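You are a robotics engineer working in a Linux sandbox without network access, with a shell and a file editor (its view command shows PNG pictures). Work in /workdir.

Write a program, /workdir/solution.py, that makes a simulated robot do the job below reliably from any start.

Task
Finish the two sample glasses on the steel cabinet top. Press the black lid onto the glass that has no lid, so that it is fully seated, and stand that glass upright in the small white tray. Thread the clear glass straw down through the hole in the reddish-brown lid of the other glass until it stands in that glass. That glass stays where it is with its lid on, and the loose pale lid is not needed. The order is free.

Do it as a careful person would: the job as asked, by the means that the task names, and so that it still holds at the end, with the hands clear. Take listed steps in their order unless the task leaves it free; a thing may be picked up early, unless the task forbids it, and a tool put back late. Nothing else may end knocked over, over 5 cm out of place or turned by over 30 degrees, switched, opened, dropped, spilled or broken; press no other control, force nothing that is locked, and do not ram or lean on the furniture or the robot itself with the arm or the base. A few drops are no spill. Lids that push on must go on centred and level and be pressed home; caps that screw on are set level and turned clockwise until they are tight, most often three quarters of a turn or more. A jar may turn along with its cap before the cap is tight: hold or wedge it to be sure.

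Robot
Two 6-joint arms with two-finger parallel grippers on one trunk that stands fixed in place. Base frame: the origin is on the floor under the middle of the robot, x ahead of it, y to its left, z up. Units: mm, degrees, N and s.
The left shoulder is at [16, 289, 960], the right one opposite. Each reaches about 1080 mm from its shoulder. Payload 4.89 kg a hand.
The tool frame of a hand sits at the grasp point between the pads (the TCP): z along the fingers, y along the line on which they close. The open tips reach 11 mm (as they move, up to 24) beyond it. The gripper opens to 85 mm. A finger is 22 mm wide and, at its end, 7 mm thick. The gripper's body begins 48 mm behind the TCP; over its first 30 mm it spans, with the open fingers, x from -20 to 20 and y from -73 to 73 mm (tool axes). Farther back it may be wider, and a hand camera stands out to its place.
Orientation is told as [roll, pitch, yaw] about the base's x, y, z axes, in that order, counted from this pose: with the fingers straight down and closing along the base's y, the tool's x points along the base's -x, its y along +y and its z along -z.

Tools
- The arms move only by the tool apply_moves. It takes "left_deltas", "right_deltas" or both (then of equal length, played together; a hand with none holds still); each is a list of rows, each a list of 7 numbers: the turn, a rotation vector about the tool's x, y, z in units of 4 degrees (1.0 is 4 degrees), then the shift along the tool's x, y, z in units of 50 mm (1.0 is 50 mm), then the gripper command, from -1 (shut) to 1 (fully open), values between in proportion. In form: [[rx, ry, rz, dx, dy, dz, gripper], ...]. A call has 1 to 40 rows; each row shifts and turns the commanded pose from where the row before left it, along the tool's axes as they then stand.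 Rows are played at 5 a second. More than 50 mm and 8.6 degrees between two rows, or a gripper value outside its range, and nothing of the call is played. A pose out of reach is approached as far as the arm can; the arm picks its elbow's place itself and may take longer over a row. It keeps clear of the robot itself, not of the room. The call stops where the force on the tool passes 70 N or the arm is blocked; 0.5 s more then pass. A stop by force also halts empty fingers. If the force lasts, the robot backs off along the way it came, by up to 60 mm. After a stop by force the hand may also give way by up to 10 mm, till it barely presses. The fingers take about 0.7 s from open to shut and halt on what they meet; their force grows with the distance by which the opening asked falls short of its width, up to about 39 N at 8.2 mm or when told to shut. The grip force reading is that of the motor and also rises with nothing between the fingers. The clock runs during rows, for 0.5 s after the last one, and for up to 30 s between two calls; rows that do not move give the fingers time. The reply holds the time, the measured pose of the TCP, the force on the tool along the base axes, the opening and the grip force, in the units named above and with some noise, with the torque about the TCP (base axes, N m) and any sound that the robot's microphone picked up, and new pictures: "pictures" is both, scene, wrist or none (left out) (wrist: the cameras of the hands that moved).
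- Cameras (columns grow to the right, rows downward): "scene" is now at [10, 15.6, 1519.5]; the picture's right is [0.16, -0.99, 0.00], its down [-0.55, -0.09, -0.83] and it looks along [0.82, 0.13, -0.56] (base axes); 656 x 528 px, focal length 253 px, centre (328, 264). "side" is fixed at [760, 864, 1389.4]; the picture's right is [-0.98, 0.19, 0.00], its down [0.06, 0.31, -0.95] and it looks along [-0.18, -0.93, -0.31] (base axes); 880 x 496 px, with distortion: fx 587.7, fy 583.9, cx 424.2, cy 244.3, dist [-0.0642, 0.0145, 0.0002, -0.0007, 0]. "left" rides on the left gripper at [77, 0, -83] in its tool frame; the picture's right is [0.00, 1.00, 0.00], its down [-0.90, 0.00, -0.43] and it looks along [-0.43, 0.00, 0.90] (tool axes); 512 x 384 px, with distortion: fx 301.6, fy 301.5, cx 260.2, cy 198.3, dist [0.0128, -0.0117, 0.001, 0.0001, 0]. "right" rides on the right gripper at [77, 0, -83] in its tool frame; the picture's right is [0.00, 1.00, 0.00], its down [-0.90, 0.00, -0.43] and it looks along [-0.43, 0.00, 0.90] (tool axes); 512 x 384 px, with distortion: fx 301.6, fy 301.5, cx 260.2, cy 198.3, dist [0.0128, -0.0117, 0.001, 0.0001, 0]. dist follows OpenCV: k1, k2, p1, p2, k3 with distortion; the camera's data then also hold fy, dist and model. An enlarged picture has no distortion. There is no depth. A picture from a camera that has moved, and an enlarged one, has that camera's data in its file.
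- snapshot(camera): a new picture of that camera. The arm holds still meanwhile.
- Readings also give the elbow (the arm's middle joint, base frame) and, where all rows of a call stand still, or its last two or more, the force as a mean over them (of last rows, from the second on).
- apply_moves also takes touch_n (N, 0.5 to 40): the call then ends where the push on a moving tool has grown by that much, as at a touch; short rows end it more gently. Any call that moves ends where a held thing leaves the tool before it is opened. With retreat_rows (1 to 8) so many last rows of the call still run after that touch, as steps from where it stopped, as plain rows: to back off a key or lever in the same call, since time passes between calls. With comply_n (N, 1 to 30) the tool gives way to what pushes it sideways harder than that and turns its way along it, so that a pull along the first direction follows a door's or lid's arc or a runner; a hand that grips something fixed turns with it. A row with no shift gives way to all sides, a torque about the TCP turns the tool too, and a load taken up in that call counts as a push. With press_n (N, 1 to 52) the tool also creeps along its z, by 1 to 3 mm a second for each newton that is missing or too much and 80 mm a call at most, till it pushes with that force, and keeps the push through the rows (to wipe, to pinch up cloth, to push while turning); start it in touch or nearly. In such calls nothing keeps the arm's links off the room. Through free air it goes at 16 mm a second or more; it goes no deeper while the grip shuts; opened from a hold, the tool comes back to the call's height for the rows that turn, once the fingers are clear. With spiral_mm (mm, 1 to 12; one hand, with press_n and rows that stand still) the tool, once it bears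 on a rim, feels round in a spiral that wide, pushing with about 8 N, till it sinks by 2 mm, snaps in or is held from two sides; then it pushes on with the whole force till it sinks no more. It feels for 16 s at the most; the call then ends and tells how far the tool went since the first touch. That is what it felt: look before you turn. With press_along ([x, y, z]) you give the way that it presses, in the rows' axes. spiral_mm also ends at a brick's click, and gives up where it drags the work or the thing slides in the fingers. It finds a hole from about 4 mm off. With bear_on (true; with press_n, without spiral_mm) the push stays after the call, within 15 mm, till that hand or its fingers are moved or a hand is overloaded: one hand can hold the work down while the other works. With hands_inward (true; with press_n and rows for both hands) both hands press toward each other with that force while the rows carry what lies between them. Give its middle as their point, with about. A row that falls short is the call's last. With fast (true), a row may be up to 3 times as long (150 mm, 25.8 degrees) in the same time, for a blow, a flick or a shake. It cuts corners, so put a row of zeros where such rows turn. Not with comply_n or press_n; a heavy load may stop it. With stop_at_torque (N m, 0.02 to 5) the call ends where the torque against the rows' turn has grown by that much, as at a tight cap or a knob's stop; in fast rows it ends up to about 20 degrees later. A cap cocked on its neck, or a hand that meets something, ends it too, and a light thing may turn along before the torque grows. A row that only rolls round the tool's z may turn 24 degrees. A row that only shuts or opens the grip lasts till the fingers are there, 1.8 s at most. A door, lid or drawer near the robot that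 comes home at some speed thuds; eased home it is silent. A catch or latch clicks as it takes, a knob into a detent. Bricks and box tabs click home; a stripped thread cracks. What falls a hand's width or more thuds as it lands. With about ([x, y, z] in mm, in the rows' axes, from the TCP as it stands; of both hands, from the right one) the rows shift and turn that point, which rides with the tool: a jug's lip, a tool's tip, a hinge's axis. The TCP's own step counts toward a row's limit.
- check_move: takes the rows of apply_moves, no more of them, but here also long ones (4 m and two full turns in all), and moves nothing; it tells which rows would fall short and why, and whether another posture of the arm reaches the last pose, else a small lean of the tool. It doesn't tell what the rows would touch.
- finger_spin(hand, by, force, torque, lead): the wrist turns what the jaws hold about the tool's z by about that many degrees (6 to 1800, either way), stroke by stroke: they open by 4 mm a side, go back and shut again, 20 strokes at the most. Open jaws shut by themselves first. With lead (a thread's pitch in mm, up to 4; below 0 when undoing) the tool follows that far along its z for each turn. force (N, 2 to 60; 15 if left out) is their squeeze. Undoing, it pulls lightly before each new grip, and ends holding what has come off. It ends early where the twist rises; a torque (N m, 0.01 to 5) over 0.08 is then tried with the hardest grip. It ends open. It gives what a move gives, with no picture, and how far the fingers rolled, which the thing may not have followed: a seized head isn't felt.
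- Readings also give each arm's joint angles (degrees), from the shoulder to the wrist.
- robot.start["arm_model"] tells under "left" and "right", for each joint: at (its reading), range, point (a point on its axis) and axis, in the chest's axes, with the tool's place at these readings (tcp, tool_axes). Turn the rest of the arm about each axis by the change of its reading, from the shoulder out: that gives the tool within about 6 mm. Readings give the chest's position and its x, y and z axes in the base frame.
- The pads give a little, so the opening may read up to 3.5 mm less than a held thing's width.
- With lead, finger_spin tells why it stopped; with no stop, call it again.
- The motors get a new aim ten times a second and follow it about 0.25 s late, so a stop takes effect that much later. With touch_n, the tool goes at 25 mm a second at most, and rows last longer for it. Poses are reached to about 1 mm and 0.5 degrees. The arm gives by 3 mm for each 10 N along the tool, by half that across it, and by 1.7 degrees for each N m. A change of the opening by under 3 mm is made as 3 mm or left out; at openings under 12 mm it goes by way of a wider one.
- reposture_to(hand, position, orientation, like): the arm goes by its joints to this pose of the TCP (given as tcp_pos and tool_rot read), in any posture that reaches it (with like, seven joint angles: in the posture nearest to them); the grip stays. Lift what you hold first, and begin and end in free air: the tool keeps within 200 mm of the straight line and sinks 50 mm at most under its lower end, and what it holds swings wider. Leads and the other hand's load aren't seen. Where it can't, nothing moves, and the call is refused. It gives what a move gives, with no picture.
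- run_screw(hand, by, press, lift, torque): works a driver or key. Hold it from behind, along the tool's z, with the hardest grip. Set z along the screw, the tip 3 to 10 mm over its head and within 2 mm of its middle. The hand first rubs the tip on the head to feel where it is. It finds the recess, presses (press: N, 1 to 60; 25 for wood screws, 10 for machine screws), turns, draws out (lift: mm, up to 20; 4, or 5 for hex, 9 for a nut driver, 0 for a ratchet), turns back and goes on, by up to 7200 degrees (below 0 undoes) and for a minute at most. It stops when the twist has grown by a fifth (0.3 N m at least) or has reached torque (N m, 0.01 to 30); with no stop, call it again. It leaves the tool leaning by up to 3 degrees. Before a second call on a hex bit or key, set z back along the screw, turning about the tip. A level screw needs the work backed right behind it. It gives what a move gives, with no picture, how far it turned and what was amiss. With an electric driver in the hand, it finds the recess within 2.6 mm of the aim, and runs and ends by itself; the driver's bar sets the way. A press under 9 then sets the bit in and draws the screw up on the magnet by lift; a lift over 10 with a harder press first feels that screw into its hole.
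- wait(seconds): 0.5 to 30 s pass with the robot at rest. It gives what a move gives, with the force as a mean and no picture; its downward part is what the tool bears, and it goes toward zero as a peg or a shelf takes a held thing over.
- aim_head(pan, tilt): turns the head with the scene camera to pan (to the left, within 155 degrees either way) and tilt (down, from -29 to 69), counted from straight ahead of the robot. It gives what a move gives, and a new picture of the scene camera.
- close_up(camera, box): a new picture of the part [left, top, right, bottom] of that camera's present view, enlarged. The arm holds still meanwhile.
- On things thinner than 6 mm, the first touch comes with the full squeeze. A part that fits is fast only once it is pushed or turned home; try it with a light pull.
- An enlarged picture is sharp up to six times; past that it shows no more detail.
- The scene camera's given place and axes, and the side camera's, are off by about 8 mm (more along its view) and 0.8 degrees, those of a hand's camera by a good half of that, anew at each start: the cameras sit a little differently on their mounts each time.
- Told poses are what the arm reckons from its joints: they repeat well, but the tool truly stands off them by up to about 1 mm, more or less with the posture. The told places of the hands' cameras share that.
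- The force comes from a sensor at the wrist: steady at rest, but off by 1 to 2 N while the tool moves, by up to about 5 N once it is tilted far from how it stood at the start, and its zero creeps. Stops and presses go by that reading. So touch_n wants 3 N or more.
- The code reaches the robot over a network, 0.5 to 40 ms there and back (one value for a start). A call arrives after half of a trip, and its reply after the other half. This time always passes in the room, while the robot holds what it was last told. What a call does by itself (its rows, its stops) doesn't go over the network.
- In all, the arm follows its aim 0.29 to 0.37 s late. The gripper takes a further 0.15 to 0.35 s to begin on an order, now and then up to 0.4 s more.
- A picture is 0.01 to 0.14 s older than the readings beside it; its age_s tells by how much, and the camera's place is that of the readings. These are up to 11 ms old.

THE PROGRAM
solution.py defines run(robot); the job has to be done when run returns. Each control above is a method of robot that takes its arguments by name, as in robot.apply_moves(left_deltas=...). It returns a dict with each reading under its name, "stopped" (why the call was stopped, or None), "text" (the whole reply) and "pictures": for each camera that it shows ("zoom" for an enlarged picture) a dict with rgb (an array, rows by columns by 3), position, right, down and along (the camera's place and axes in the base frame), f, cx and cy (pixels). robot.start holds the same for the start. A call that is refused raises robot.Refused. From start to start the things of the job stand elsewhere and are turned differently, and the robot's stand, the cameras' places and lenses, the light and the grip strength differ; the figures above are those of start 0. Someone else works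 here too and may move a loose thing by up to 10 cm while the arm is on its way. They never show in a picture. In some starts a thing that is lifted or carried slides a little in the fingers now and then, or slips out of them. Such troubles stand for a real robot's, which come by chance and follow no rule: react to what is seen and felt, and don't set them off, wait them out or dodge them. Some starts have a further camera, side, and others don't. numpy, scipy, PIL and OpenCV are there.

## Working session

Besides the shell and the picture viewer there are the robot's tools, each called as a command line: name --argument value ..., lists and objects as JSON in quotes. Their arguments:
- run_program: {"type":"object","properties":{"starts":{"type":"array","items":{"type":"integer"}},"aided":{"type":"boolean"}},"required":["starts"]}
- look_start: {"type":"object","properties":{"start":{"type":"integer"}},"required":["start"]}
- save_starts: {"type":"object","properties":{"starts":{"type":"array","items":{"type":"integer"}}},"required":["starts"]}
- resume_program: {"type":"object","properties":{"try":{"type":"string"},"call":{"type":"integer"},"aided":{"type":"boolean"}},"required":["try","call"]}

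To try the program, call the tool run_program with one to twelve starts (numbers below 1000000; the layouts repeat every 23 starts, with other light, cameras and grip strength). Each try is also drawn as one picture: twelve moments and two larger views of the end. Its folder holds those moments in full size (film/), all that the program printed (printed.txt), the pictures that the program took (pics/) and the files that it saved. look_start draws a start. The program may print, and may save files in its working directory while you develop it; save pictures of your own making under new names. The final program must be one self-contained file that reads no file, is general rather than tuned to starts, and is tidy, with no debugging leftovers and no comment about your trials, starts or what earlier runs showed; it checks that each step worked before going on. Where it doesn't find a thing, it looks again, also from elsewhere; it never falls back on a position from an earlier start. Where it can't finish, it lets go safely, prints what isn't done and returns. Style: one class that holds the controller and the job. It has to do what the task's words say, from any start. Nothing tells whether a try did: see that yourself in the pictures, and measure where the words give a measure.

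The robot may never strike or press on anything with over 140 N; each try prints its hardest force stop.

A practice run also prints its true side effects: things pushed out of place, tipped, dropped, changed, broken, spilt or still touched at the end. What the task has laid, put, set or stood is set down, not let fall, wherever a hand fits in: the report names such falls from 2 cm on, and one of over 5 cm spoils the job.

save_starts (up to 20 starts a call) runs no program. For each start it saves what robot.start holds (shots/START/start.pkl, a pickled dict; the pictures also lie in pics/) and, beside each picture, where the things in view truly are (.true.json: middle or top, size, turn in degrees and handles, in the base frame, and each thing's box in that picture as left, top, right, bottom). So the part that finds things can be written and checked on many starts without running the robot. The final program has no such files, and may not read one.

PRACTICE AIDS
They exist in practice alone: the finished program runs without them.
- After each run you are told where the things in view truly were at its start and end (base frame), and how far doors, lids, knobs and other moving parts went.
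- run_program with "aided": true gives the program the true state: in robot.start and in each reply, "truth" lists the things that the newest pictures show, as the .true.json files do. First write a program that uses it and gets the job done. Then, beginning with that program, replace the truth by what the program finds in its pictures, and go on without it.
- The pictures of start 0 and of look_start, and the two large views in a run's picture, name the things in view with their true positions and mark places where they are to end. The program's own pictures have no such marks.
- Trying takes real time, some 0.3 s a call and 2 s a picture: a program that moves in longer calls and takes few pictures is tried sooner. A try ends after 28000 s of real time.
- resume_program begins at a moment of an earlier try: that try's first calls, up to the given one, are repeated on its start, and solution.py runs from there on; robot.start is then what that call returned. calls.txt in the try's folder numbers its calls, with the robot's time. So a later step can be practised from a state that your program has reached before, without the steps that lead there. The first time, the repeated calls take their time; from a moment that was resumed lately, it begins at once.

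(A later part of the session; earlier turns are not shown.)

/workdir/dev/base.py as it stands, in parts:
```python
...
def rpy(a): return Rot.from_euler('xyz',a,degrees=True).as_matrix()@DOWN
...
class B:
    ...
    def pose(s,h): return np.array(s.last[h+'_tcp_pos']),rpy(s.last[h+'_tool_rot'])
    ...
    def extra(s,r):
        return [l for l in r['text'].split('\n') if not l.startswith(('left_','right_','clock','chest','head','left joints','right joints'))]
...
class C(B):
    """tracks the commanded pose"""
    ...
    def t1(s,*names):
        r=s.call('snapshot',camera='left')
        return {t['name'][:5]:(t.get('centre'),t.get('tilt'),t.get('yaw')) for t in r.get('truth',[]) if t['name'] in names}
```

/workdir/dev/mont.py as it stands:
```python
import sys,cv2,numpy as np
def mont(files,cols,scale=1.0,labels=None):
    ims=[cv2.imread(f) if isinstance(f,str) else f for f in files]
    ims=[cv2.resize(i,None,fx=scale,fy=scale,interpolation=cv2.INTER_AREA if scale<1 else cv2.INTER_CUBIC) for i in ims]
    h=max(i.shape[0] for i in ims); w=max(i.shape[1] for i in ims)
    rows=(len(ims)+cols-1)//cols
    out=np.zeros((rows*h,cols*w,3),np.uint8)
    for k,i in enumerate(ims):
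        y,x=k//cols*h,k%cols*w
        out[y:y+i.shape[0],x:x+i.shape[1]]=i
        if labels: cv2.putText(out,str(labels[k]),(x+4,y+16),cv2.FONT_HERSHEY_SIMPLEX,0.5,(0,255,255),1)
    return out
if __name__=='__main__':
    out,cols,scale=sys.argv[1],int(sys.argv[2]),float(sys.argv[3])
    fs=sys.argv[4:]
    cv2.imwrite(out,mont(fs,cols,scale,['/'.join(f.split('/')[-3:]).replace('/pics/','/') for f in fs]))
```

```bash
cd /workdir; for f in $(grep -l spiral_mm runs/*/solution.py); do r=$(dirname $f); echo "=== $r"; sed -n '/^def run/,$p' $f; cut -c1-400 $r/printed.txt | tail -12; done; for r in 042_start8; do echo "=== $r"; sed -n '/    b.cmd/,$p' runs/$r/solution.py; cut -c1-200 runs/$r/printed.txt | tail -30; done
```

```text
=== runs/005_start0
def run(robot):
    b=B(robot); b.g['left']=-1
    N=('black plastic lid','drinking glass')
    R=rpy([0,0,0])
    for dx,dy in [(1,0),(1,1),(2,1),(2,0),(1.5,0.5),(0.5,0.5),(0,1),(1,2),(2,2),(3,1),(1,-1)]:
        tgt=np.array([620+dx,218+dy,1088.])
        b.go('left',tgt,R)
        r=b.call('apply_moves',left_deltas=[[0,0,0,0,0,0.5/50,-1]]*20,touch_n=3)
        print('   probe',dx,dy,r['left_tcp_pos'],r['left_tool_rot'],r['left_wrist_force'],r['left_wrist_torque'],bool(r['stopped']))
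        if r['left_tcp_pos'][2]<1084: b.tr(*N)
        b.call('apply_moves',left_deltas=[[0,0,0,0,0,-(1089-r['left_tcp_pos'][2])/50,-1]])
    b.tr(*N)
    b.go('left',[618,217,1088],R)
    b.still('left',3,press_n=12,spiral_mm=5); b.tr(*N)
    b.zoom('side',[620,218,1070],60,False)
    for f in (20,25):
        b.still('left',5,press_n=f); b.tr(*N)
    b.zoom('side',[620,218,1070],60,False)
    b.save()
left go [ 618.  217. 1088.] err [-0.5  0.3 -0.3] 0.41 F [1.5, 1.2, -0.1] w 74.8 38.6 stop None t 61.0 1.2
left still {'press_n': 12, 'spiral_mm': 5} [613.6, 220.9, 1085.5] [-0.3, -0.4, 0.4] F [-0.8, -1.1, 7.1] [-0.11, -0.01, 0.0] w 74.8 38.8 stop None t 78.2 ['the left tool went since the first touch: [-3.8, 3.8, -0.2]']
   TRUE drinking glass [617.0, 222.0, 985.0] tilt 0 yaw 93.0 [911.0, 1059.0]
   TRUE black plastic lid [613.0, 220.0, 1075.0] tilt 0 yaw -45.0 [1059.0, 1092.0]
zoom side [351.9  273.95 523.91 370.9 ] (497, 880, 3) 2975.8 374.2 -146.4 0.6
left still {'press_n': 20} [613.7, 220.9, 1085.5] [-0.3, -0.6, 0.4] F [-3.0, 1.1, 19.3] [-0.15, 0.02, 0.03] w 74.8 39.3 stop None t 79.8 []
   TRUE drinking glass [617.0, 222.0, 985.0] tilt 0 yaw 93.0 [911.0, 1059.0]
   TRUE black plastic lid [613.0, 220.0, 1075.0] tilt 0 yaw -45.0 [1059.0, 1092.0]
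left still {'press_n': 25} [613.8, 220.9, 1085.5] [-0.3, -0.7, 0.5] F [-2.3, 0.9, 23.6] [0.03, 0.07, -0.01] w 74.8 38.8 stop None t 81.4 []
   TRUE drinking glass [617.0, 222.0, 985.0] tilt 0 yaw 93.0 [911.0, 1059.0]
   TRUE black plastic lid [613.0, 220.0, 1075.0] tilt 0 yaw -45.0 [1059.0, 1092.0]
zoom side [351.9  273.95 523.91 370.9 ] (497, 880, 3) 2975.8 374.2 -146.4 0.5
=== runs/022_start8
def run(robot):
    b=C(robot); b.g={'left':-1,'right':-1}
    R=rpy([0,0,0]); G=np.array([600,50,0.])
    b.cmd['left']=(G+[0,0,1095],R)
    N=('dark bamboo lid','dark-lidded drinking glass')
    def t():
        r=b.call('snapshot',camera='left')
        return [(t['name'][:7],t.get('centre'),t.get('tilt')) for t in r.get('truth',[]) if t['name'] in N]
    def q(f,*a,**k):
        with contextlib.redirect_stdout(io.StringIO()): return f(*a,**k)
    for dx,dy in [(0,0.6),(0,1.0),(0,1.3),(0,1.6),(0,2.0),(0.4,1.0),(0.4,1.5),(0.8,1.0),(0.8,1.5),(-0.4,1.0),(-0.4,1.5),(-0.8,1.0),(-0.8,1.5)]:
        q(b.line,'left',G+[dx,dy,1083],R,step=4)
        r0=q(b.line,'left',G+[dx,dy,1076],R,step=1); r=q(b.still,'left',3)
        print(dx,dy,r['left_tcp_pos'],r['left_tool_rot'],r['left_wrist_force'],r['left_wrist_torque'],r['right_tcp_pos'],b.extra(r0),b.extra(r),t())
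        q(b.line,'left',G+[dx,dy,1084],R,step=2)
    q(b.line,'left',G+[1.5,-1,1081],R,step=2)
    r=b.still('left',3,press_n=15,spiral_mm=3); print(t())
    b.save()
0 1.6 [599.8, 51.1, 1080.4] [0.3, -0.2, 0.1] [-0.5, -0.6, 7.9] [0.16, -0.09, -0.01] [597.0, 46.8, 1022.3] [] [] [('dark-li', [601.0, 50.0, 985.0], 0), ('dark ba', [600.0, 51.0, 1067.0], 0)]
0 2.0 [599.7, 51.0, 1080.2] [0.3, -0.2, 0.1] [-0.3, 0.0, 7.7] [0.06, -0.11, -0.04] [597.0, 46.8, 1022.3] [] [] [('dark-li', [601.0, 50.0, 985.0], 0), ('dark ba', [600.0, 51.0, 1067.0], 0)]
0.4 1.0 [599.7, 49.8, 1079.9] [0.0, -0.1, 0.1] [-1.1, 1.1, 7.9] [-0.06, -0.04, -0.02] [596.9, 46.8, 1022.3] [] [] [('dark-li', [600.0, 50.0, 985.0], 0), ('dark ba', [600.0, 50.0, 1067.0], 0)]
0.4 1.5 [599.8, 50.7, 1080.2] [0.2, -0.2, 0.1] [-0.6, -0.5, 7.1] [0.11, -0.03, 0.07] [597.0, 46.8, 1022.3] [] [] [('dark-li', [601.0, 50.0, 985.0], 0), ('dark ba', [600.0, 51.0, 1067.0], 0)]
0.8 1.0 [600.7, 49.6, 1080.1] [0.0, -0.2, 0.1] [-0.2, -0.2, 7.7] [-0.06, 0.03, -0.02] [596.9, 46.7, 1022.3] [] [] [('dark-li', [600.0, 50.0, 985.0], 0), ('dark ba', [601.0, 50.0, 1067.0], 0)]
0.8 1.5 [600.5, 50.4, 1080.3] [0.3, -0.3, 0.1] [-0.6, -1.2, 8.0] [0.25, -0.01, 0.01] [597.1, 46.8, 1022.3] [] [] [('dark-li', [601.0, 50.0, 985.0], 0), ('dark ba', [601.0, 50.0, 1066.0], 0)]
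-0.4 1.0 [599.8, 50.2, 1080.2] [-0.1, -0.1, 0.1] [-0.7, -0.3, 6.8] [-0.07, -0.14, 0.02] [596.9, 46.8, 1022.3] [] [] [('dark-li', [600.0, 50.0, 985.0], 0), ('dark ba', [600.0, 50.0, 1066.0], 1)]
-0.4 1.5 [599.8, 50.3, 1080.0] [-0.2, -0.1, 0.1] [0.3, 0.1, 7.3] [-0.05, 0.03, -0.02] [597.0, 46.8, 1022.3] [] [] [('dark-li', [601.0, 50.0, 985.0], 0), ('dark ba', [600.0, 50.0, 1066.0], 1)]
-0.8 1.0 [598.9, 50.6, 1080.0] [0.0, -0.1, 0.1] [-0.7, 0.3, 8.3] [-0.08, 0.02, -0.04] [596.9, 46.7, 1022.3] [] [] [('dark-li', [600.0, 50.0, 985.0], 0), ('dark ba', [599.0, 50.0, 1067.0], 1)]
-0.8 1.5 [599.0, 50.1, 1080.1] [0.0, -0.1, 0.1] [-0.7, 0.5, 7.1] [-0.15, -0.01, -0.04] [596.9, 46.7, 1022.3] [] [] [('dark-li', [600.0, 50.0, 985.0], 0), ('dark ba', [599.0, 50.0, 1067.0], 1)]
left still {'press_n': 15, 'spiral_mm': 3} [597.2, 48.5, 1080.3] [-0.4, -0.6, 1.2] F [0.2, -0.6, -0.7] [0.07, -0.07, 0.01] w 69.6 31.0 stop stopped in row 3 (left hand): it sank and bears again, or is held from two sides; the commanded pose is now the measured one t 126.9 ['the left tool went since the first touch: [-4.0, 0.3, 0.3]', 'stopped in row 3 (left hand): it sank and bears again, or is he
[('dark-li', [598.0, 51.0, 986.0], 1), ('dark ba', [598.0, 49.0, 1067.0], 2)]
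=== 042_start8
    b.cmd['left']=(G+[0,0,1079],R)
    N=('dark bamboo lid','dark-lidded drinking glass')
    def q(f,*a,**k):
        with contextlib.redirect_stdout(io.StringIO()): return f(*a,**k)
    def mv(z,dx=0,dy=0.8,step=0.5,n=5):
        r0=q(b.line,'left',G+[dx,dy,z],R,step=step,turn=1); r=q(b.still,'left',n)
        print(z,dx,dy,r['left_tcp_pos'],r['left_tool_rot'],r['left_wrist_force'],r['left_wrist_torque'],'R',r['right_tcp_pos'],r['right_wrist_force'],b.extra(r0),b.extra(r))
        return r0
    mv(1077)
    for dy in (1.3,1.8,2.3,2.8,2.3,1.8,1.3,0.8,0.3,-0.2,-0.7,-1.2,-0.7,-0.2,0.3,0.8): mv(1077,0,dy)
    print()
    for dx in (0.5,1,1.5,2,1.5,1,0.5,0,-0.5,-1,-1.5,-2,-1.5,-1,-0.5,0): mv(1077,dx,0.8)
    for z in (1080.5,1081.5,1082.5,1085):
        print(); mv(z); mv(1078); mv(1076)
1077 1.5 0.8 [600.8, 50.5, 1077.1] [0.2, 0.1, 0.1] [-2.8, 0.0, -1.5] [0.07, 0.05, 0.0] R [597.7, 46.9, 1021.9] [2.4, -0.8, 2.8] [] []
1077 2 0.8 [601.1, 50.4, 1077.1] [0.2, 0.1, 0.1] [-3.3, 0.1, -1.3] [0.07, 0.06, 0.01] R [598.1, 46.8, 1022.1] [2.8, -1.1, 2.7] [] []
1077 1.5 0.8 [601.1, 50.4, 1077.1] [0.2, 0.1, 0.1] [-3.3, 0.2, -1.2] [0.05, 0.06, 0.0] R [598.1, 46.8, 1022.0] [2.9, -1.1, 2.8] [] []
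1077 1 0.8 [600.7, 50.5, 1077.1] [0.2, 0.1, 0.1] [-2.0, 0.0, -1.4] [0.08, 0.05, 0.01] R [597.8, 46.8, 1022.0] [2.0, -1.1, 2.3] [] []
1077 0.5 0.8 [600.5, 50.5, 1077.0] [0.2, 0.0, 0.1] [-1.2, -0.2, -1.1] [0.05, 0.01, 0.01] R [597.6, 46.9, 1022.0] [1.4, -0.6, 2.3] [] []
1077 0 0.8 [599.5, 50.1, 1076.9] [0.2, -0.1, 0.1] [1.9, -0.8, -1.2] [0.12, 0.0, 0.01] R [596.8, 46.8, 1022.2] [-1.9, 0.0, 2.1] [] []
1077 -0.5 0.8 [599.5, 50.1, 1076.9] [0.1, -0.1, 0.1] [2.0, -0.8, -1.1] [0.12, 0.0, 0.01] R [596.8, 46.8, 1022.2] [-2.0, -0.2, 2.1] [] []
1077 -1 0.8 [599.1, 50.1, 1076.9] [0.1, -0.1, 0.1] [3.1, -0.7, -1.0] [0.09, -0.02, 0.02] R [596.5, 46.8, 1022.2] [-2.8, -0.6, 2.0] [] []
1077 -1.5 0.8 [599.1, 50.1, 1076.9] [0.1, -0.1, 0.1] [3.1, -0.7, -0.9] [0.1, -0.01, 0.01] R [596.5, 46.8, 1022.2] [-2.9, -0.6, 2.2] [] []
1077 -2 0.8 [599.2, 50.3, 1076.9] [0.1, -0.2, 0.1] [3.6, -1.0, -1.0] [0.13, -0.02, 0.01] R [596.3, 46.8, 1022.2] [-3.1, -0.4, 2.3] [] []
1077 -1.5 0.8 [599.2, 50.3, 1076.8] [0.1, -0.1, 0.1] [3.4, -0.8, -1.2] [0.09, -0.05, 0.01] R [596.3, 46.8, 1022.2] [-3.3, -0.3, 2.2] [] []
1077 -1 0.8 [599.6, 50.2, 1076.8] [0.1, -0.1, 0.1] [2.6, -0.9, -1.2] [0.11, -0.01, 0.01] R [596.6, 46.8, 1022.2] [-2.8, -0.4, 2.1] [] []
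1077 -0.5 0.8 [599.5, 50.2, 1076.8] [0.1, -0.1, 0.1] [2.5, -0.9, -1.1] [0.1, -0.01, 0.01] R [596.6, 46.8, 1022.2] [-2.7, -0.5, 2.3] [] []
1077 0 0.8 [599.7, 50.4, 1076.7] [0.1, -0.1, 0.1] [1.8, -0.9, -0.9] [0.12, 0.02, 0.01] R [596.8, 46.8, 1022.2] [-1.8, -0.8, 2.3] [] []

1080.5 0 0.8 [600.1, 50.2, 1079.2] [0.1, 0.0, 0.1] [0.1, -0.8, -5.0] [0.09, -0.03, -0.01] R [597.0, 47.0, 1023.0] [-0.6, -0.1, 4.7] [] []
1078 0 0.8 [600.2, 50.3, 1078.6] [0.2, 0.0, 0.1] [-0.2, -0.5, -0.9] [0.12, -0.05, 0.0] R [597.2, 46.9, 1022.0] [-0.1, -0.4, 3.2] [] []
1076 0 0.8 [599.8, 50.2, 1078.0] [0.1, -0.1, 0.1] [-0.2, -0.9, 2.9] [0.16, -0.07, 0.0] R [597.2, 46.9, 1022.0] [0.3, -0.6, 2.7] [] []

1081.5 0 0.8 [599.9, 50.4, 1080.7] [0.1, 0.0, 0.1] [-0.7, -0.5, -5.6] [0.05, -0.06, -0.01] R [597.3, 46.9, 1023.1] [0.5, 0.3, 5.6] [] []
1078 0 0.8 [599.9, 50.4, 1079.4] [0.2, 0.0, 0.1] [-0.7, -0.1, 1.5] [0.03, -0.12, 0.01] R [596.9, 46.9, 1022.2] [0.3, -0.3, 2.7] [] []
1076 0 0.8 [600.2, 50.3, 1077.3] [0.2, 0.0, 0.1] [-0.2, -0.2, 2.5] [0.01, -0.09, 0.0] R [596.9, 46.9, 1022.2] [0.0, -0.4, 2.6] [] []

1082.5 0 0.8 [600.1, 50.3, 1081.7] [0.1, 0.0, 0.1] [0.0, -0.4, -1.6] [0.07, 0.02, -0.02] R [597.2, 46.9, 1022.0] [-0.8, -0.5, 1.6] [] []
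1078 0 0.8 [600.0, 50.1, 1080.4] [0.1, -0.1, 0.1] [0.0, -0.3, 3.3] [-0.09, 0.06, -0.01] R [597.1, 47.0, 1022.0] [-0.3, -0.7, 0.9] [] []
1076 0 0.8 [599.9, 50.1, 1080.3] [-0.1, -0.2, 0.1] [-0.5, 0.9, 7.6] [-0.18, -0.07, 0.01] R [597.0, 47.0, 1022.0] [-0.2, -1.1, 1.0] [] []

1085 0 0.8 [600.0, 50.0, 1085.2] [0.2, 0.0, 0.1] [-0.3, -0.1, -1.4] [0.0, -0.04, 0.01] R [597.2, 47.0, 1022.0] [-0.2, -0.1, 2.7] [] []
1078 0 0.8 [600.3, 50.0, 1080.3] [0.0, 0.0, 0.1] [-0.8, 0.1, 3.6] [-0.05, -0.03, -0.02] R [597.1, 47.0, 1022.0] [0.4, -0.7, 3.6] [] []
1076 0 0.8 [600.2, 50.0, 1080.3] [0.0, -0.2, 0.1] [-1.5, 0.6, 9.2] [-0.11, -0.01, 0.0] R [597.1, 47.0, 1022.0] [-0.3, -1.4, 3.5] [] []
```

```bash
cd /workdir; cat > dev/e1.py <<'EOF'
import io,contextlib
def run(robot):
    b=C(robot); b.g={'left':-1,'right':-1}
    G=np.array([447.5,127.7,0.]); R=rpy([0,0,0])
    N=('black plastic lid','drinking glass')
    def q(f,*a,**k):
        with contextlib.redirect_stdout(io.StringIO()): return f(*a,**k)
    b.cmd['left']=(np.array([447,128,1200.]),R)
    def mv(x,y,z,step=3,pr=True,**k):
        r0=q(b.line,'left',G+[x,y,z],R,step=step,**k); r=q(b.still,'left',2)
        p,Rm=b.pose('left'); F=np.array(r['left_wrist_force']); T=np.array(r['left_wrist_torque'])
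        c=np.array([-T[1],T[0]])/max(F[2],1)*1000
        if pr: print((x,y,z),p-G,r['left_tool_rot'],F,c.round(0),r['left_grip_width'],b.extra(r0),b.extra(r),list(b.t1(*N).values()))
        return p,F,c
    mv(5,0,1092,30); mv(5,0,1044,2); mv(5,0,1066)
    for x,y in ((0,0),(1,0),(0,1),(-1,0),(0,-1)):
        mv(x,y,1064,pr=False); mv(x,y,1055,1); mv(x,y,1064,pr=False)
EOF
cat dev/base.py dev/e1.py > solution.py
```

```text
(no output)
```

resume_program --try "runs/027_start8" --call 11 --aided true

```text
start 8: the program ran to its end; ended at 73 s after 44 calls; force stops 0; side effects: glass is still touched; black lid is still touched; picture: runs/060_start8/film.png
truly, at the start (base frame, mm): drinking glass middle [447.0, 127.0, 985.0], turned 84.0 degrees; white weighing tray top [595.0, 222.0, 913.0], turned 132.0 degrees; glass straw middle [682.0, -226.0, 915.0], turned -3.0 degrees; dark-lidded drinking glass middle [600.0, 50.0, 985.0], turned 148.0 degrees; dark bamboo lid middle [600.0, 50.0, 1058.0], turned 148.0 degrees; black plastic lid middle [460.0, -35.0, 927.0], turned -45.0 degrees
truly, at the end (base frame, mm): drinking glass middle [448.0, 127.0, 985.0], turned 84.0 degrees; white weighing tray top [595.0, 222.0, 913.0], turned 132.0 degrees; glass straw middle [682.0, -226.0, 915.0], turned -3.0 degrees; dark-lidded drinking glass middle [600.0, 50.0, 985.0], turned 148.0 degrees; black plastic lid middle [445.0, 126.0, 1079.0], turned -45.0 degrees; dark bamboo lid middle [600.0, 50.0, 1058.0], turned 148.0 degrees; weighing tray middle [595.0, 222.0, 917.0], turned 132.0 degrees; top supply cabinet drawer middle [618.0, 89.0, 779.0], slid to 0.0 (shut 0.0, open 475.0); second supply cabinet drawer middle [618.0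, 89.0, 635.0], slid to 0.0 (shut 0.0, open 475.0)
truly, parts that move: top supply cabinet drawer slides from 0 (shut) to 475 (open) mm: 0 at the start, 0 to 0 on the way, 0 at the end; second supply cabinet drawer slides from 0 (shut) to 475 (open) mm: 0 at the start, 0 to 0 on the way, 0 at the end
(5, 0, 1092) [   5.1   -0.6 1091.8] [0.0, 0.0, 0.1] [-0.5 -0.9 -0.4] [ 40. 120.] 74.7 [] [] [([448.0, 127.0, 985.0], 0, 84.0), ([452.0, 127.0, 1081.0], 0, -45.0)]
(5, 0, 1044) [   5.5   -0.9 1059.8] [0.1, -0.8, 0.1] [-6.6  2.7 38.3] [2. 7.] 75.8 [] [] [([448.0, 127.0, 985.0], 0, 84.0), ([450.0, 127.0, 1075.0], 8, -45.0)]
(5, 0, 1066) [   5.6   -0.6 1065.6] [0.0, 0.0, 0.1] [-0.2 -0.4 -1.7] [10. 40.] 75.8 [] [] [([448.0, 127.0, 985.0], 0, 84.0), ([451.0, 127.0, 1081.0], 8, -45.0)]
(0, 0, 1055) [   0.4   -0.9 1059.4] [-0.4, -0.2, 0.1] [-1.   1.2  7.9] [ 14. -33.] 75.8 [] [] [([447.0, 127.0, 985.0], 0, 84.0), ([446.0, 127.0, 1075.0], 8, -45.0)]
(1, 0, 1055) [   1.6   -1.  1059.5] [-0.5, -0.2, 0.1] [-0.9  0.6  7.8] [  1. -18.] 75.5 [] [] [([448.0, 127.0, 985.0], 0, 84.0), ([447.0, 127.0, 1075.0], 8, -45.0)]
(0, 1, 1055) [   0.5   -0.1 1063.2] [0.3, 0.6, 0.1] [ 0.4 -0.8 17.5] [-37.  19.] 75.5 [] [] [([448.0, 127.0, 985.0], 0, 84.0), ([446.0, 127.0, 1078.0], 7, -45.0)]
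(-1, 0, 1055) [   0.    -1.2 1063.1] [-0.3, 0.7, 0.0] [ 0.4  0.6 17.6] [-35.   0.] 75.5 [] [] [([448.0, 127.0, 985.0], 0, 84.0), ([445.0, 127.0, 1078.0], 5, -45.0)]
(0, -1, 1055) [   0.5   -2.2 1062.6] [-0.3, 0.7, 0.0] [-0.3  0.2 17.2] [-33.  -1.] 75.5 [] [] [([448.0, 127.0, 985.0], 0, 84.0), ([445.0, 126.0, 1078.0], 4, -45.0)]
```

```bash
cd /workdir; python - <<'EOF'
s=open('dev/e1.py').read()
i=s.index("    mv(5,0,1092,30)")
s=s[:i]+'''    mv(0,0.7,1092,30)
    for z in (1083,1078,1073,1068,1063,1058,1053,1048,1043,1038,1033,1028): mv(0,0.7,z,1)
'''
open('dev/e1.py','w').write(s)
EOF
cat dev/base.py dev/e1.py > solution.py
```

```text
(no output)
```

resume_program --try "runs/027_start8" --call 11 --aided true

```text
start 8: the program ran to its end; ended at 58 s after 39 calls; force stops 0; side effects: glass is still touched; black lid is still touched; picture: runs/061_start8/film.png
truly, at the start (base frame, mm): drinking glass middle [447.0, 127.0, 985.0], turned 84.0 degrees; white weighing tray top [595.0, 222.0, 913.0], turned 132.0 degrees; glass straw middle [682.0, -226.0, 915.0], turned -3.0 degrees; dark-lidded drinking glass middle [600.0, 50.0, 985.0], turned 148.0 degrees; dark bamboo lid middle [600.0, 50.0, 1058.0], turned 148.0 degrees; black plastic lid middle [460.0, -35.0, 927.0], turned -45.0 degrees
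truly, at the end (base frame, mm): drinking glass middle [447.0, 127.0, 985.0], turned 84.0 degrees; white weighing tray top [595.0, 222.0, 913.0], turned 132.0 degrees; glass straw middle [682.0, -226.0, 915.0], turned -3.0 degrees; dark-lidded drinking glass middle [600.0, 50.0, 985.0], turned 148.0 degrees; black plastic lid middle [448.0, 126.0, 1075.0], turned -47.0 degrees; dark bamboo lid middle [600.0, 50.0, 1058.0], turned 148.0 degrees; weighing tray middle [595.0, 222.0, 917.0], turned 132.0 degrees; top supply cabinet drawer middle [618.0, 89.0, 779.0], slid to 0.0 (shut 0.0, open 475.0); second supply cabinet drawer middle [618.0, 89.0, 635.0], slid to 0.0 (shut 0.0, open 475.0)
truly, parts that move: top supply cabinet drawer slides from 0 (shut) to 475 (open) mm: 0 at the start, 0 to 0 on the way, 0 at the end; second supply cabinet drawer slides from 0 (shut) to 475 (open) mm: 0 at the start, 0 to 0 on the way, 0 at the end
(0, 0.7, 1092) [   0.     0.  1091.8] [0.0, 0.0, 0.1] [ 0.  -0.7 -0.7] [-10. 100.] 74.7 [] [] [([448.0, 127.0, 985.0], 0, 84.0), ([447.0, 128.0, 1081.0], 0, -45.0)]
(0, 0.7, 1083) [   0.4   -0.1 1085.9] [0.0, 0.0, 0.1] [-0.9 -0.5  6.2] [ 6. 23.] 74.7 [] [] [([448.0, 127.0, 985.0], 0, 84.0), ([447.0, 128.0, 1075.0], 0, -45.0)]
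(0, 0.7, 1078) [   0.7   -0.3 1085.8] [0.3, -0.2, 0.1] [-2.3 -0.3 18. ] [-2. 16.] 74.7 [] [] [([448.0, 127.0, 985.0], 0, 84.0), ([448.0, 127.0, 1075.0], 0, -45.0)]
(0, 0.7, 1073) [   0.5   -0.8 1084.3] [0.2, -0.5, 0.0] [-0.1 -2.5 26.3] [ 2. 13.] 75.1 [] [] [([448.0, 127.0, 985.0], 0, 84.0), ([448.0, 127.0, 1075.0], 2, -45.0)]
(0, 0.7, 1068) [   0.4   -0.3 1078.7] [0.3, -0.5, 0.0] [-0.8 -1.1 24.9] [ 1. 13.] 74.7 [] [] [([448.0, 127.0, 985.0], 0, 84.0), ([448.0, 127.0, 1075.0], 1, -45.0)]
(0, 0.7, 1063) [   0.6   -0.4 1074.5] [0.3, -0.6, 0.0] [-0.9 -2.4 25.8] [ 4. 14.] 74.7 [] [] [([448.0, 127.0, 985.0], 0, 84.0), ([448.0, 127.0, 1075.0], 2, -45.0)]
(0, 0.7, 1058) [   0.6   -0.7 1069.2] [0.3, -0.5, 0.0] [ 0.8 -2.8 25.6] [-5. 12.] 75.5 [] [] [([448.0, 127.0, 985.0], 0, 84.0), ([448.0, 127.0, 1075.0], 3, -45.0)]
(0, 0.7, 1053) [   0.7   -1.6 1062.2] [0.2, -0.3, 0.1] [ 0.5 -6.3 22.1] [-0. 16.] 77.7 [] [] [([448.0, 127.0, 985.0], 0, 84.0), ([448.0, 126.0, 1074.0], 8, -45.0)]
(0, 0.7, 1048) [   0.9   -2.7 1058.1] [-0.2, -0.3, 0.0] [ 0.8 -6.2 23.9] [-3.  4.] 78.8 [] [] [([448.0, 127.0, 985.0], 0, 84.0), ([448.0, 125.0, 1073.0], 9, -45.0)]
(0, 0.7, 1043) [   1.    -2.4 1057.5] [-0.2, -0.4, 0.0] [-1.  -7.  33.7] [-2.  5.] 78.8 [] [] [([448.0, 127.0, 985.0], 0, 84.0), ([448.0, 125.0, 1073.0], 10, -45.0)]
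(0, 0.7, 1038) [   1.5   -2.3 1056.8] [-0.4, -0.7, 0.0] [-3.2 -2.6 43.6] [3. 1.] 78.8 [] [] [([448.0, 127.0, 985.0], 0, 84.0), ([448.0, 125.0, 1073.0], 9, -45.0)]
(0, 0.7, 1033) [   1.4   -1.7 1054.3] [-0.9, -0.9, 0.1] [ 0.4 -1.6 48.5] [-3. -5.] 80.7 [] [] [([448.0, 127.0, 985.0], 0, 84.0), ([448.0, 125.0, 1073.0], 9, -45.0)]
(0, 0.7, 1028) [   1.    -0.8 1049.1] [-1.2, -1.2, 0.2] [ 0.3  0.6 44.7] [ 0. -4.] 88.1 [] [] [([447.0, 127.0, 985.0], 0, 84.0), ([448.0, 126.0, 1075.0], 1, -47.0)]
```

```bash
cd /workdir; ls runs/004_start0/pics runs/003_start0/pics runs/027_start8/pics | head -80; ls dev/*.png 2>/dev/null | head -30
```

```text
runs/003_start0/pics:
000_left.json
000_left.png
000_right.json
000_right.png
000_scene.json
000_scene.png
000_side.json
000_side.png
001_zoom.json
001_zoom.png
002_zoom.json
002_zoom.png
003_zoom.json
003_zoom.png
004_zoom.json
004_zoom.png
005_zoom.json
005_zoom.png
008_right.json
008_right.png
009_zoom.json
009_zoom.png
010_zoom.json
010_zoom.png
014_right.json
014_right.png
015_zoom.json
015_zoom.png
020_left.json
020_left.png
021_zoom.json
021_zoom.png
024_left.json
024_left.png
025_zoom.json
025_zoom.png

runs/004_start0/pics:
000_left.json
000_left.png
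000_right.json
000_right.png
000_scene.json
000_scene.png
000_side.json
000_side.png
006_side.json
006_side.png
007_zoom.json
007_zoom.png
010_side.json
010_side.png
014_side.json
014_side.png
015_zoom.json
015_zoom.png
016_left.json
016_left.png
019_side.json
019_side.png
023_side.json
023_side.png
024_zoom.json
024_zoom.png
025_left.json
025_left.png
028_side.json
028_side.png
029_zoom.json
029_zoom.png
032_side.json
032_side.png
034_side.json
034_side.png
036_side.json
036_side.png
038_side.json
038_side.png
041_side.json
```

```bash
cd /workdir; python dev/mont.py dev/m.png 3 0.8 runs/003_start0/pics/*zoom.png runs/004_start0/pics/007_zoom.png runs/004_start0/pics/015_zoom.png
```

```text
(no output)
```

View /workdir/dev/m.png

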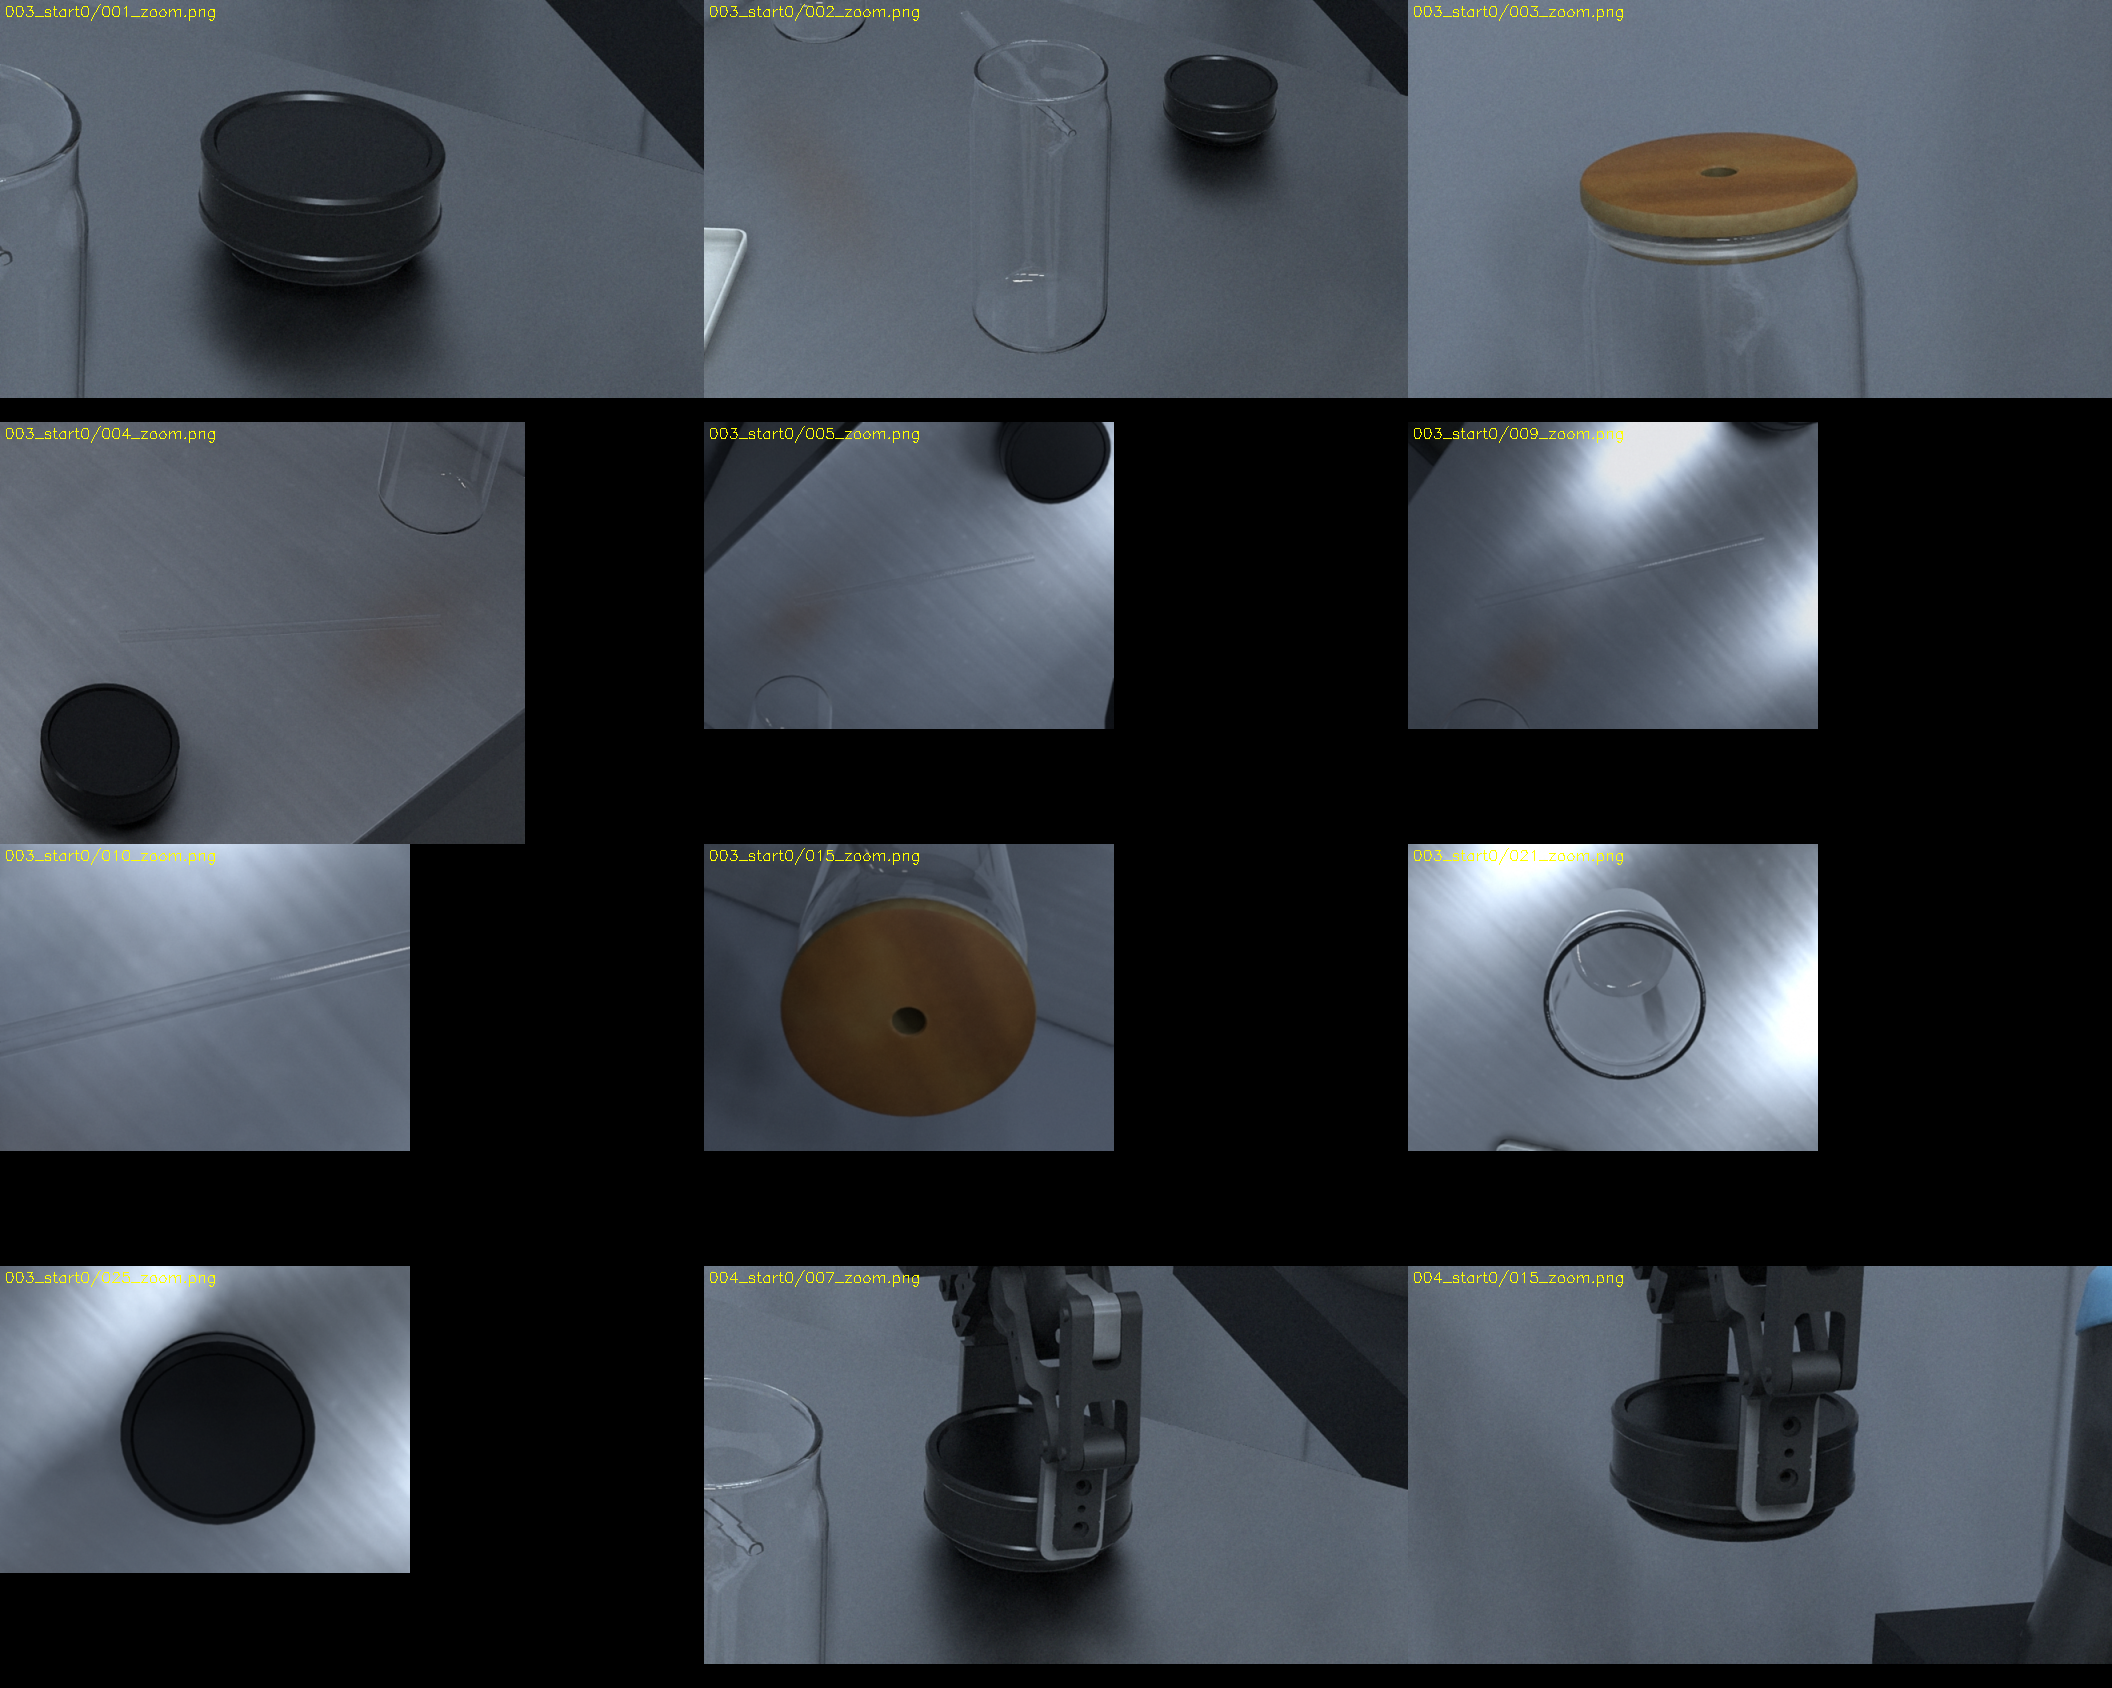

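```bash
cd /workdir; cat > dev/h2.py <<'EOF'
import io,contextlib
def run(robot):
    b=C(robot); b.g={'left':-1,'right':-1}
    G=np.array([600,50.5,0.]); R=rpy([0,0,0]); a=np.array([0,0,21.3])
    N=('dark bamboo lid','dark-lidded drinking glass')
    def q(f,*a,**k):
        with contextlib.redirect_stdout(io.StringIO()): return f(*a,**k)
    def show(tag,r0):
        r=q(b.still,'left',3); p,Rm=b.pose('left')
        d=p+Rm@a-G-[0,0,1058.9]; F=np.array(r['left_wrist_force']); T=np.array(r['left_wrist_torque'])-np.cross(Rm@a/1000,F)
        t=list(b.t1(*N).values())
        print(tag,d.round(1),r['left_tool_rot'],F,T,round(r['right_tcp_pos'][2]-1022,1),*b.extra(r0),*b.extra(r),t[0][1:],t[1][1:])
        return d[2]
    def P(x,y,z,th=1,yaw=0):
        Rk=rpy([th,0,0])@Rot.from_euler('z',-yaw,degrees=True).as_matrix()
        return G+[x,y,1058.9+z]-Rk@a,Rk
    def mv(*p,step=0.7,turn=2,pr=True):
        r0=q(b.line,'left',*P(*p),step=step,turn=turn,about=a)
        if pr: return show(p,r0)
EOF
cat > dev/e1.py <<'EOF'
    b.cmd['left']=(np.array([600,50,1079.]),R)
    mv(0,0,-5,0)
    for yaw in (3,6,9,12,15):
        mv(0,0,-5,0,yaw,turn=0.5); mv(0,0,-1.5,0,yaw); mv(0,0,-7,0,yaw)
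    mv(0,0,-4,0,15)
    for th in (3,6,9,12,15,18): mv(0,0,-4,th,15)
EOF
cat dev/base.py dev/h2.py dev/e1.py > solution.py
```

```text
(no output)
```

resume_program --try "runs/019_start8" --call 22 --aided true

```text
start 8: the program ran to its end; ended at 94 s after 69 calls; force stops 0; side effects: lidded glass/cap came off; lidded glass is still touched; lidded glass/cap is still touched; picture: runs/062_start8/film.png
truly, at the start (base frame, mm): drinking glass middle [447.0, 127.0, 985.0], turned 84.0 degrees; white weighing tray top [595.0, 222.0, 913.0], turned 132.0 degrees; glass straw middle [682.0, -226.0, 915.0], turned -3.0 degrees; dark-lidded drinking glass middle [600.0, 50.0, 985.0], turned 148.0 degrees; dark bamboo lid middle [600.0, 50.0, 1058.0], turned 148.0 degrees; black plastic lid middle [460.0, -35.0, 927.0], turned -45.0 degrees
truly, at the end (base frame, mm): drinking glass middle [447.0, 127.0, 985.0], turned 84.0 degrees; white weighing tray top [595.0, 222.0, 913.0], turned 132.0 degrees; glass straw middle [682.0, -226.0, 915.0], turned -3.0 degrees; dark-lidded drinking glass middle [601.0, 51.0, 985.0], turned 148.0 degrees; dark bamboo lid middle [600.0, 48.0, 1067.0], turned 164.0 degrees; black plastic lid middle [460.0, -35.0, 927.0], turned -45.0 degrees; weighing tray middle [595.0, 222.0, 917.0], turned 132.0 degrees; top supply cabinet drawer middle [618.0, 89.0, 779.0], slid to 0.0 (shut 0.0, open 475.0); second supply cabinet drawer middle [618.0, 89.0, 635.0], slid to 0.0 (shut 0.0, open 475.0); bamboo lid middle [976.0, 71.0, 919.0], turned -45.0 degrees
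truly, parts that move: top supply cabinet drawer slides from 0 (shut) to 475 (open) mm: 0 at the start, 0 to 0 on the way, 0 at the end; second supply cabinet drawer slides from 0 (shut) to 475 (open) mm: 0 at the start, 0 to 0 on the way, 0 at the end
3.0] [0.2 0.  0. ] [ 0.   -0.04  0.  ] 0.1 (0, 148.0) (0, 151.0)
(0, 0, -1.5, 0, 3) [-0.  -0.1 -2.1] [0.2, 0.0, 3.0] [-0.2 -0.3 -5.4] [ 0.04 -0.03  0.02] 1.0 (0, 148.0) (0, 151.0)
(0, 0, -7, 0, 3) [-0.2 -0.4 -4.6] [0.2, -0.1, 3.0] [-0.3  0.   2.2] [ 0.05 -0.02  0.01] -0.1 (0, 148.0) (0, 151.0)
(0, 0, -5, 0, 6) [-0.  -0.2 -5. ] [0.1, -0.2, 6.1] [ 0.6 -0.3 -3. ] [ 0.04  0.08 -0.04] 0.0 (0, 148.0) (0, 154.0)
(0, 0, -1.5, 0, 6) [ 0.1 -0.5 -1.9] [0.1, -0.2, 6.1] [-0.1 -0.4 -4.1] [ 0.05 -0.02 -0.01] 0.2 (0, 148.0) (0, 154.0)
(0, 0, -7, 0, 6) [ 0.1 -0.2 -5.4] [0.1, -0.3, 6.1] [-0.7 -0.1  1.6] [ 0.06 -0.05 -0.01] 0.1 (0, 148.0) (0, 154.0)
(0, 0, -5, 0, 9) [ 0.  -0.4 -5.7] [0.1, -0.1, 9.0] [ 0.1 -0.4 -2.7] [ 0.04 -0.01  0.  ] 0.2 (0, 148.0) (0, 157.0)
(0, 0, -1.5, 0, 9) [-0.2 -0.4 -2.5] [0.1, -0.1, 9.1] [-0.4 -0.9 -3.9] [ 0.12 -0.07  0.01] 0.3 (0, 148.0) (0, 157.0)
(0, 0, -7, 0, 9) [ 0.3 -0.3 -5.4] [0.1, -0.2, 9.1] [-1.1  0.1  1.7] [-0.   -0.14  0.02] 0.1 (0, 148.0) (0, 157.0)
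(0, 0, -5, 0, 12) [ 0.  -0.4 -5.6] [0.1, -0.1, 11.8] [ 0.2 -0.3 -3.7] [ 0.05  0.01 -0.03] 0.2 (0, 148.0) (0, 160.0)
(0, 0, -1.5, 0, 12) [-0.2 -0.6 -2.8] [0.1, -0.1, 11.9] [ 0.3 -0.3 -5.3] [ 0.04  0.06 -0.02] 1.0 (0, 148.0) (0, 160.0)
(0, 0, -7, 0, 12) [-0.  -0.2 -4.9] [0.1, -0.2, 11.9] [-0.6  0.2  3. ] [ 0.05 -0.01 -0.  ] 0.0 (0, 148.0) (0, 160.0)
(0, 0, -5, 0, 15) [ 0.2 -0.3 -5.2] [0.1, 0.0, 15.0] [-0.2 -0.5 -3.4] [ 0.09 -0.05 -0.05] 0.2 (0, 148.0) (0, 163.0)
(0, 0, -1.5, 0, 15) [ 0.2 -0.2 -2.9] [0.1, 0.0, 15.0] [-0.9 -0.5 -5.5] [ 0.06 -0.12 -0.02] 0.8 (0, 148.0) (0, 163.0)
(0, 0, -7, 0, 15) [-0.  -0.3 -4.8] [0.1, 0.0, 15.0] [-1.3 -0.3  2.1] [ 0.09 -0.17 -0.02] 0.1 (0, 148.0) (0, 163.0)
(0, 0, -4, 0, 15) [-0.  -0.2 -4.7] [0.1, 0.0, 15.0] [-0.9 -0.6 -3.4] [ 0.1  -0.13 -0.02] 0.2 (0, 148.0) (0, 163.0)
(0, 0, -4, 3, 15) [ 0.1 -0.4 -4.2] [2.7, -0.5, 15.1] [-0.5  1.4 -1. ] [-0.03 -0.04  0.02] 0.2 (0, 148.0) (3, 163.0)
(0, 0, -4, 6, 15) [-0.1 -0.3 -3.8] [5.6, -1.5, 15.1] [ 0.4  0.8 -1.3] [-0.17  0.08  0.03] 0.3 (0, 148.0) (6, 163.0)
(0, 0, -4, 9, 15) [-0.  -0.3 -3.7] [8.3, -2.2, 15.0] [-0.6  0.7 -0.6] [-0.31  0.07  0.04] 0.5 (1, 148.0) (8, 163.0)
(0, 0, -4, 12, 15) [-0.2 -0.3 -2.4] [11.0, -2.9, 14.8] [-0.5  1.5  4.3] [-0.45  0.14 -0.02] 0.6 (1, 148.0) (11, 163.0)
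(0, 0, -4, 15, 15) [ 0.1 -0.  -1.7] [14.1, -3.8, 14.7] [-1.3  2.5  4.9] [-0.32  0.04 -0.02] 0.6 (1, 148.0) (13, 164.0)
(0, 0, -4, 18, 15) [ 0.1  0.3 -0.1] [17.0, -4.7, 14.3] [-0.5  1.8  7.9] [-0.41  0.07  0.01] 0.5 (1, 148.0) (16, 164.0)
```

```bash
cd /workdir; cat > dev/e1.py <<'EOF'
    b.cmd['left']=(np.array([600,50,1095.]),R)
    mv(0,4,12,8,step=5,pr=False); mv(0,4,3,8,step=2,pr=False); mv(0,-3,1,8,pr=False)
    for th,z in ((7,-3),(5,-3.5),(4,-3.5),(3,-3.5),(2,-3.5),(1.5,-3.5)):
        mv(0,-5,z,th,0,turn=1,pr=False)
        for yaw in (8,-8,0): mv(0,-5,z,th,yaw,turn=0.7)
    mv(0,-2,-6,0)
EOF
cat dev/base.py dev/h2.py dev/e1.py > solution.py
```

```text
(no output)
```

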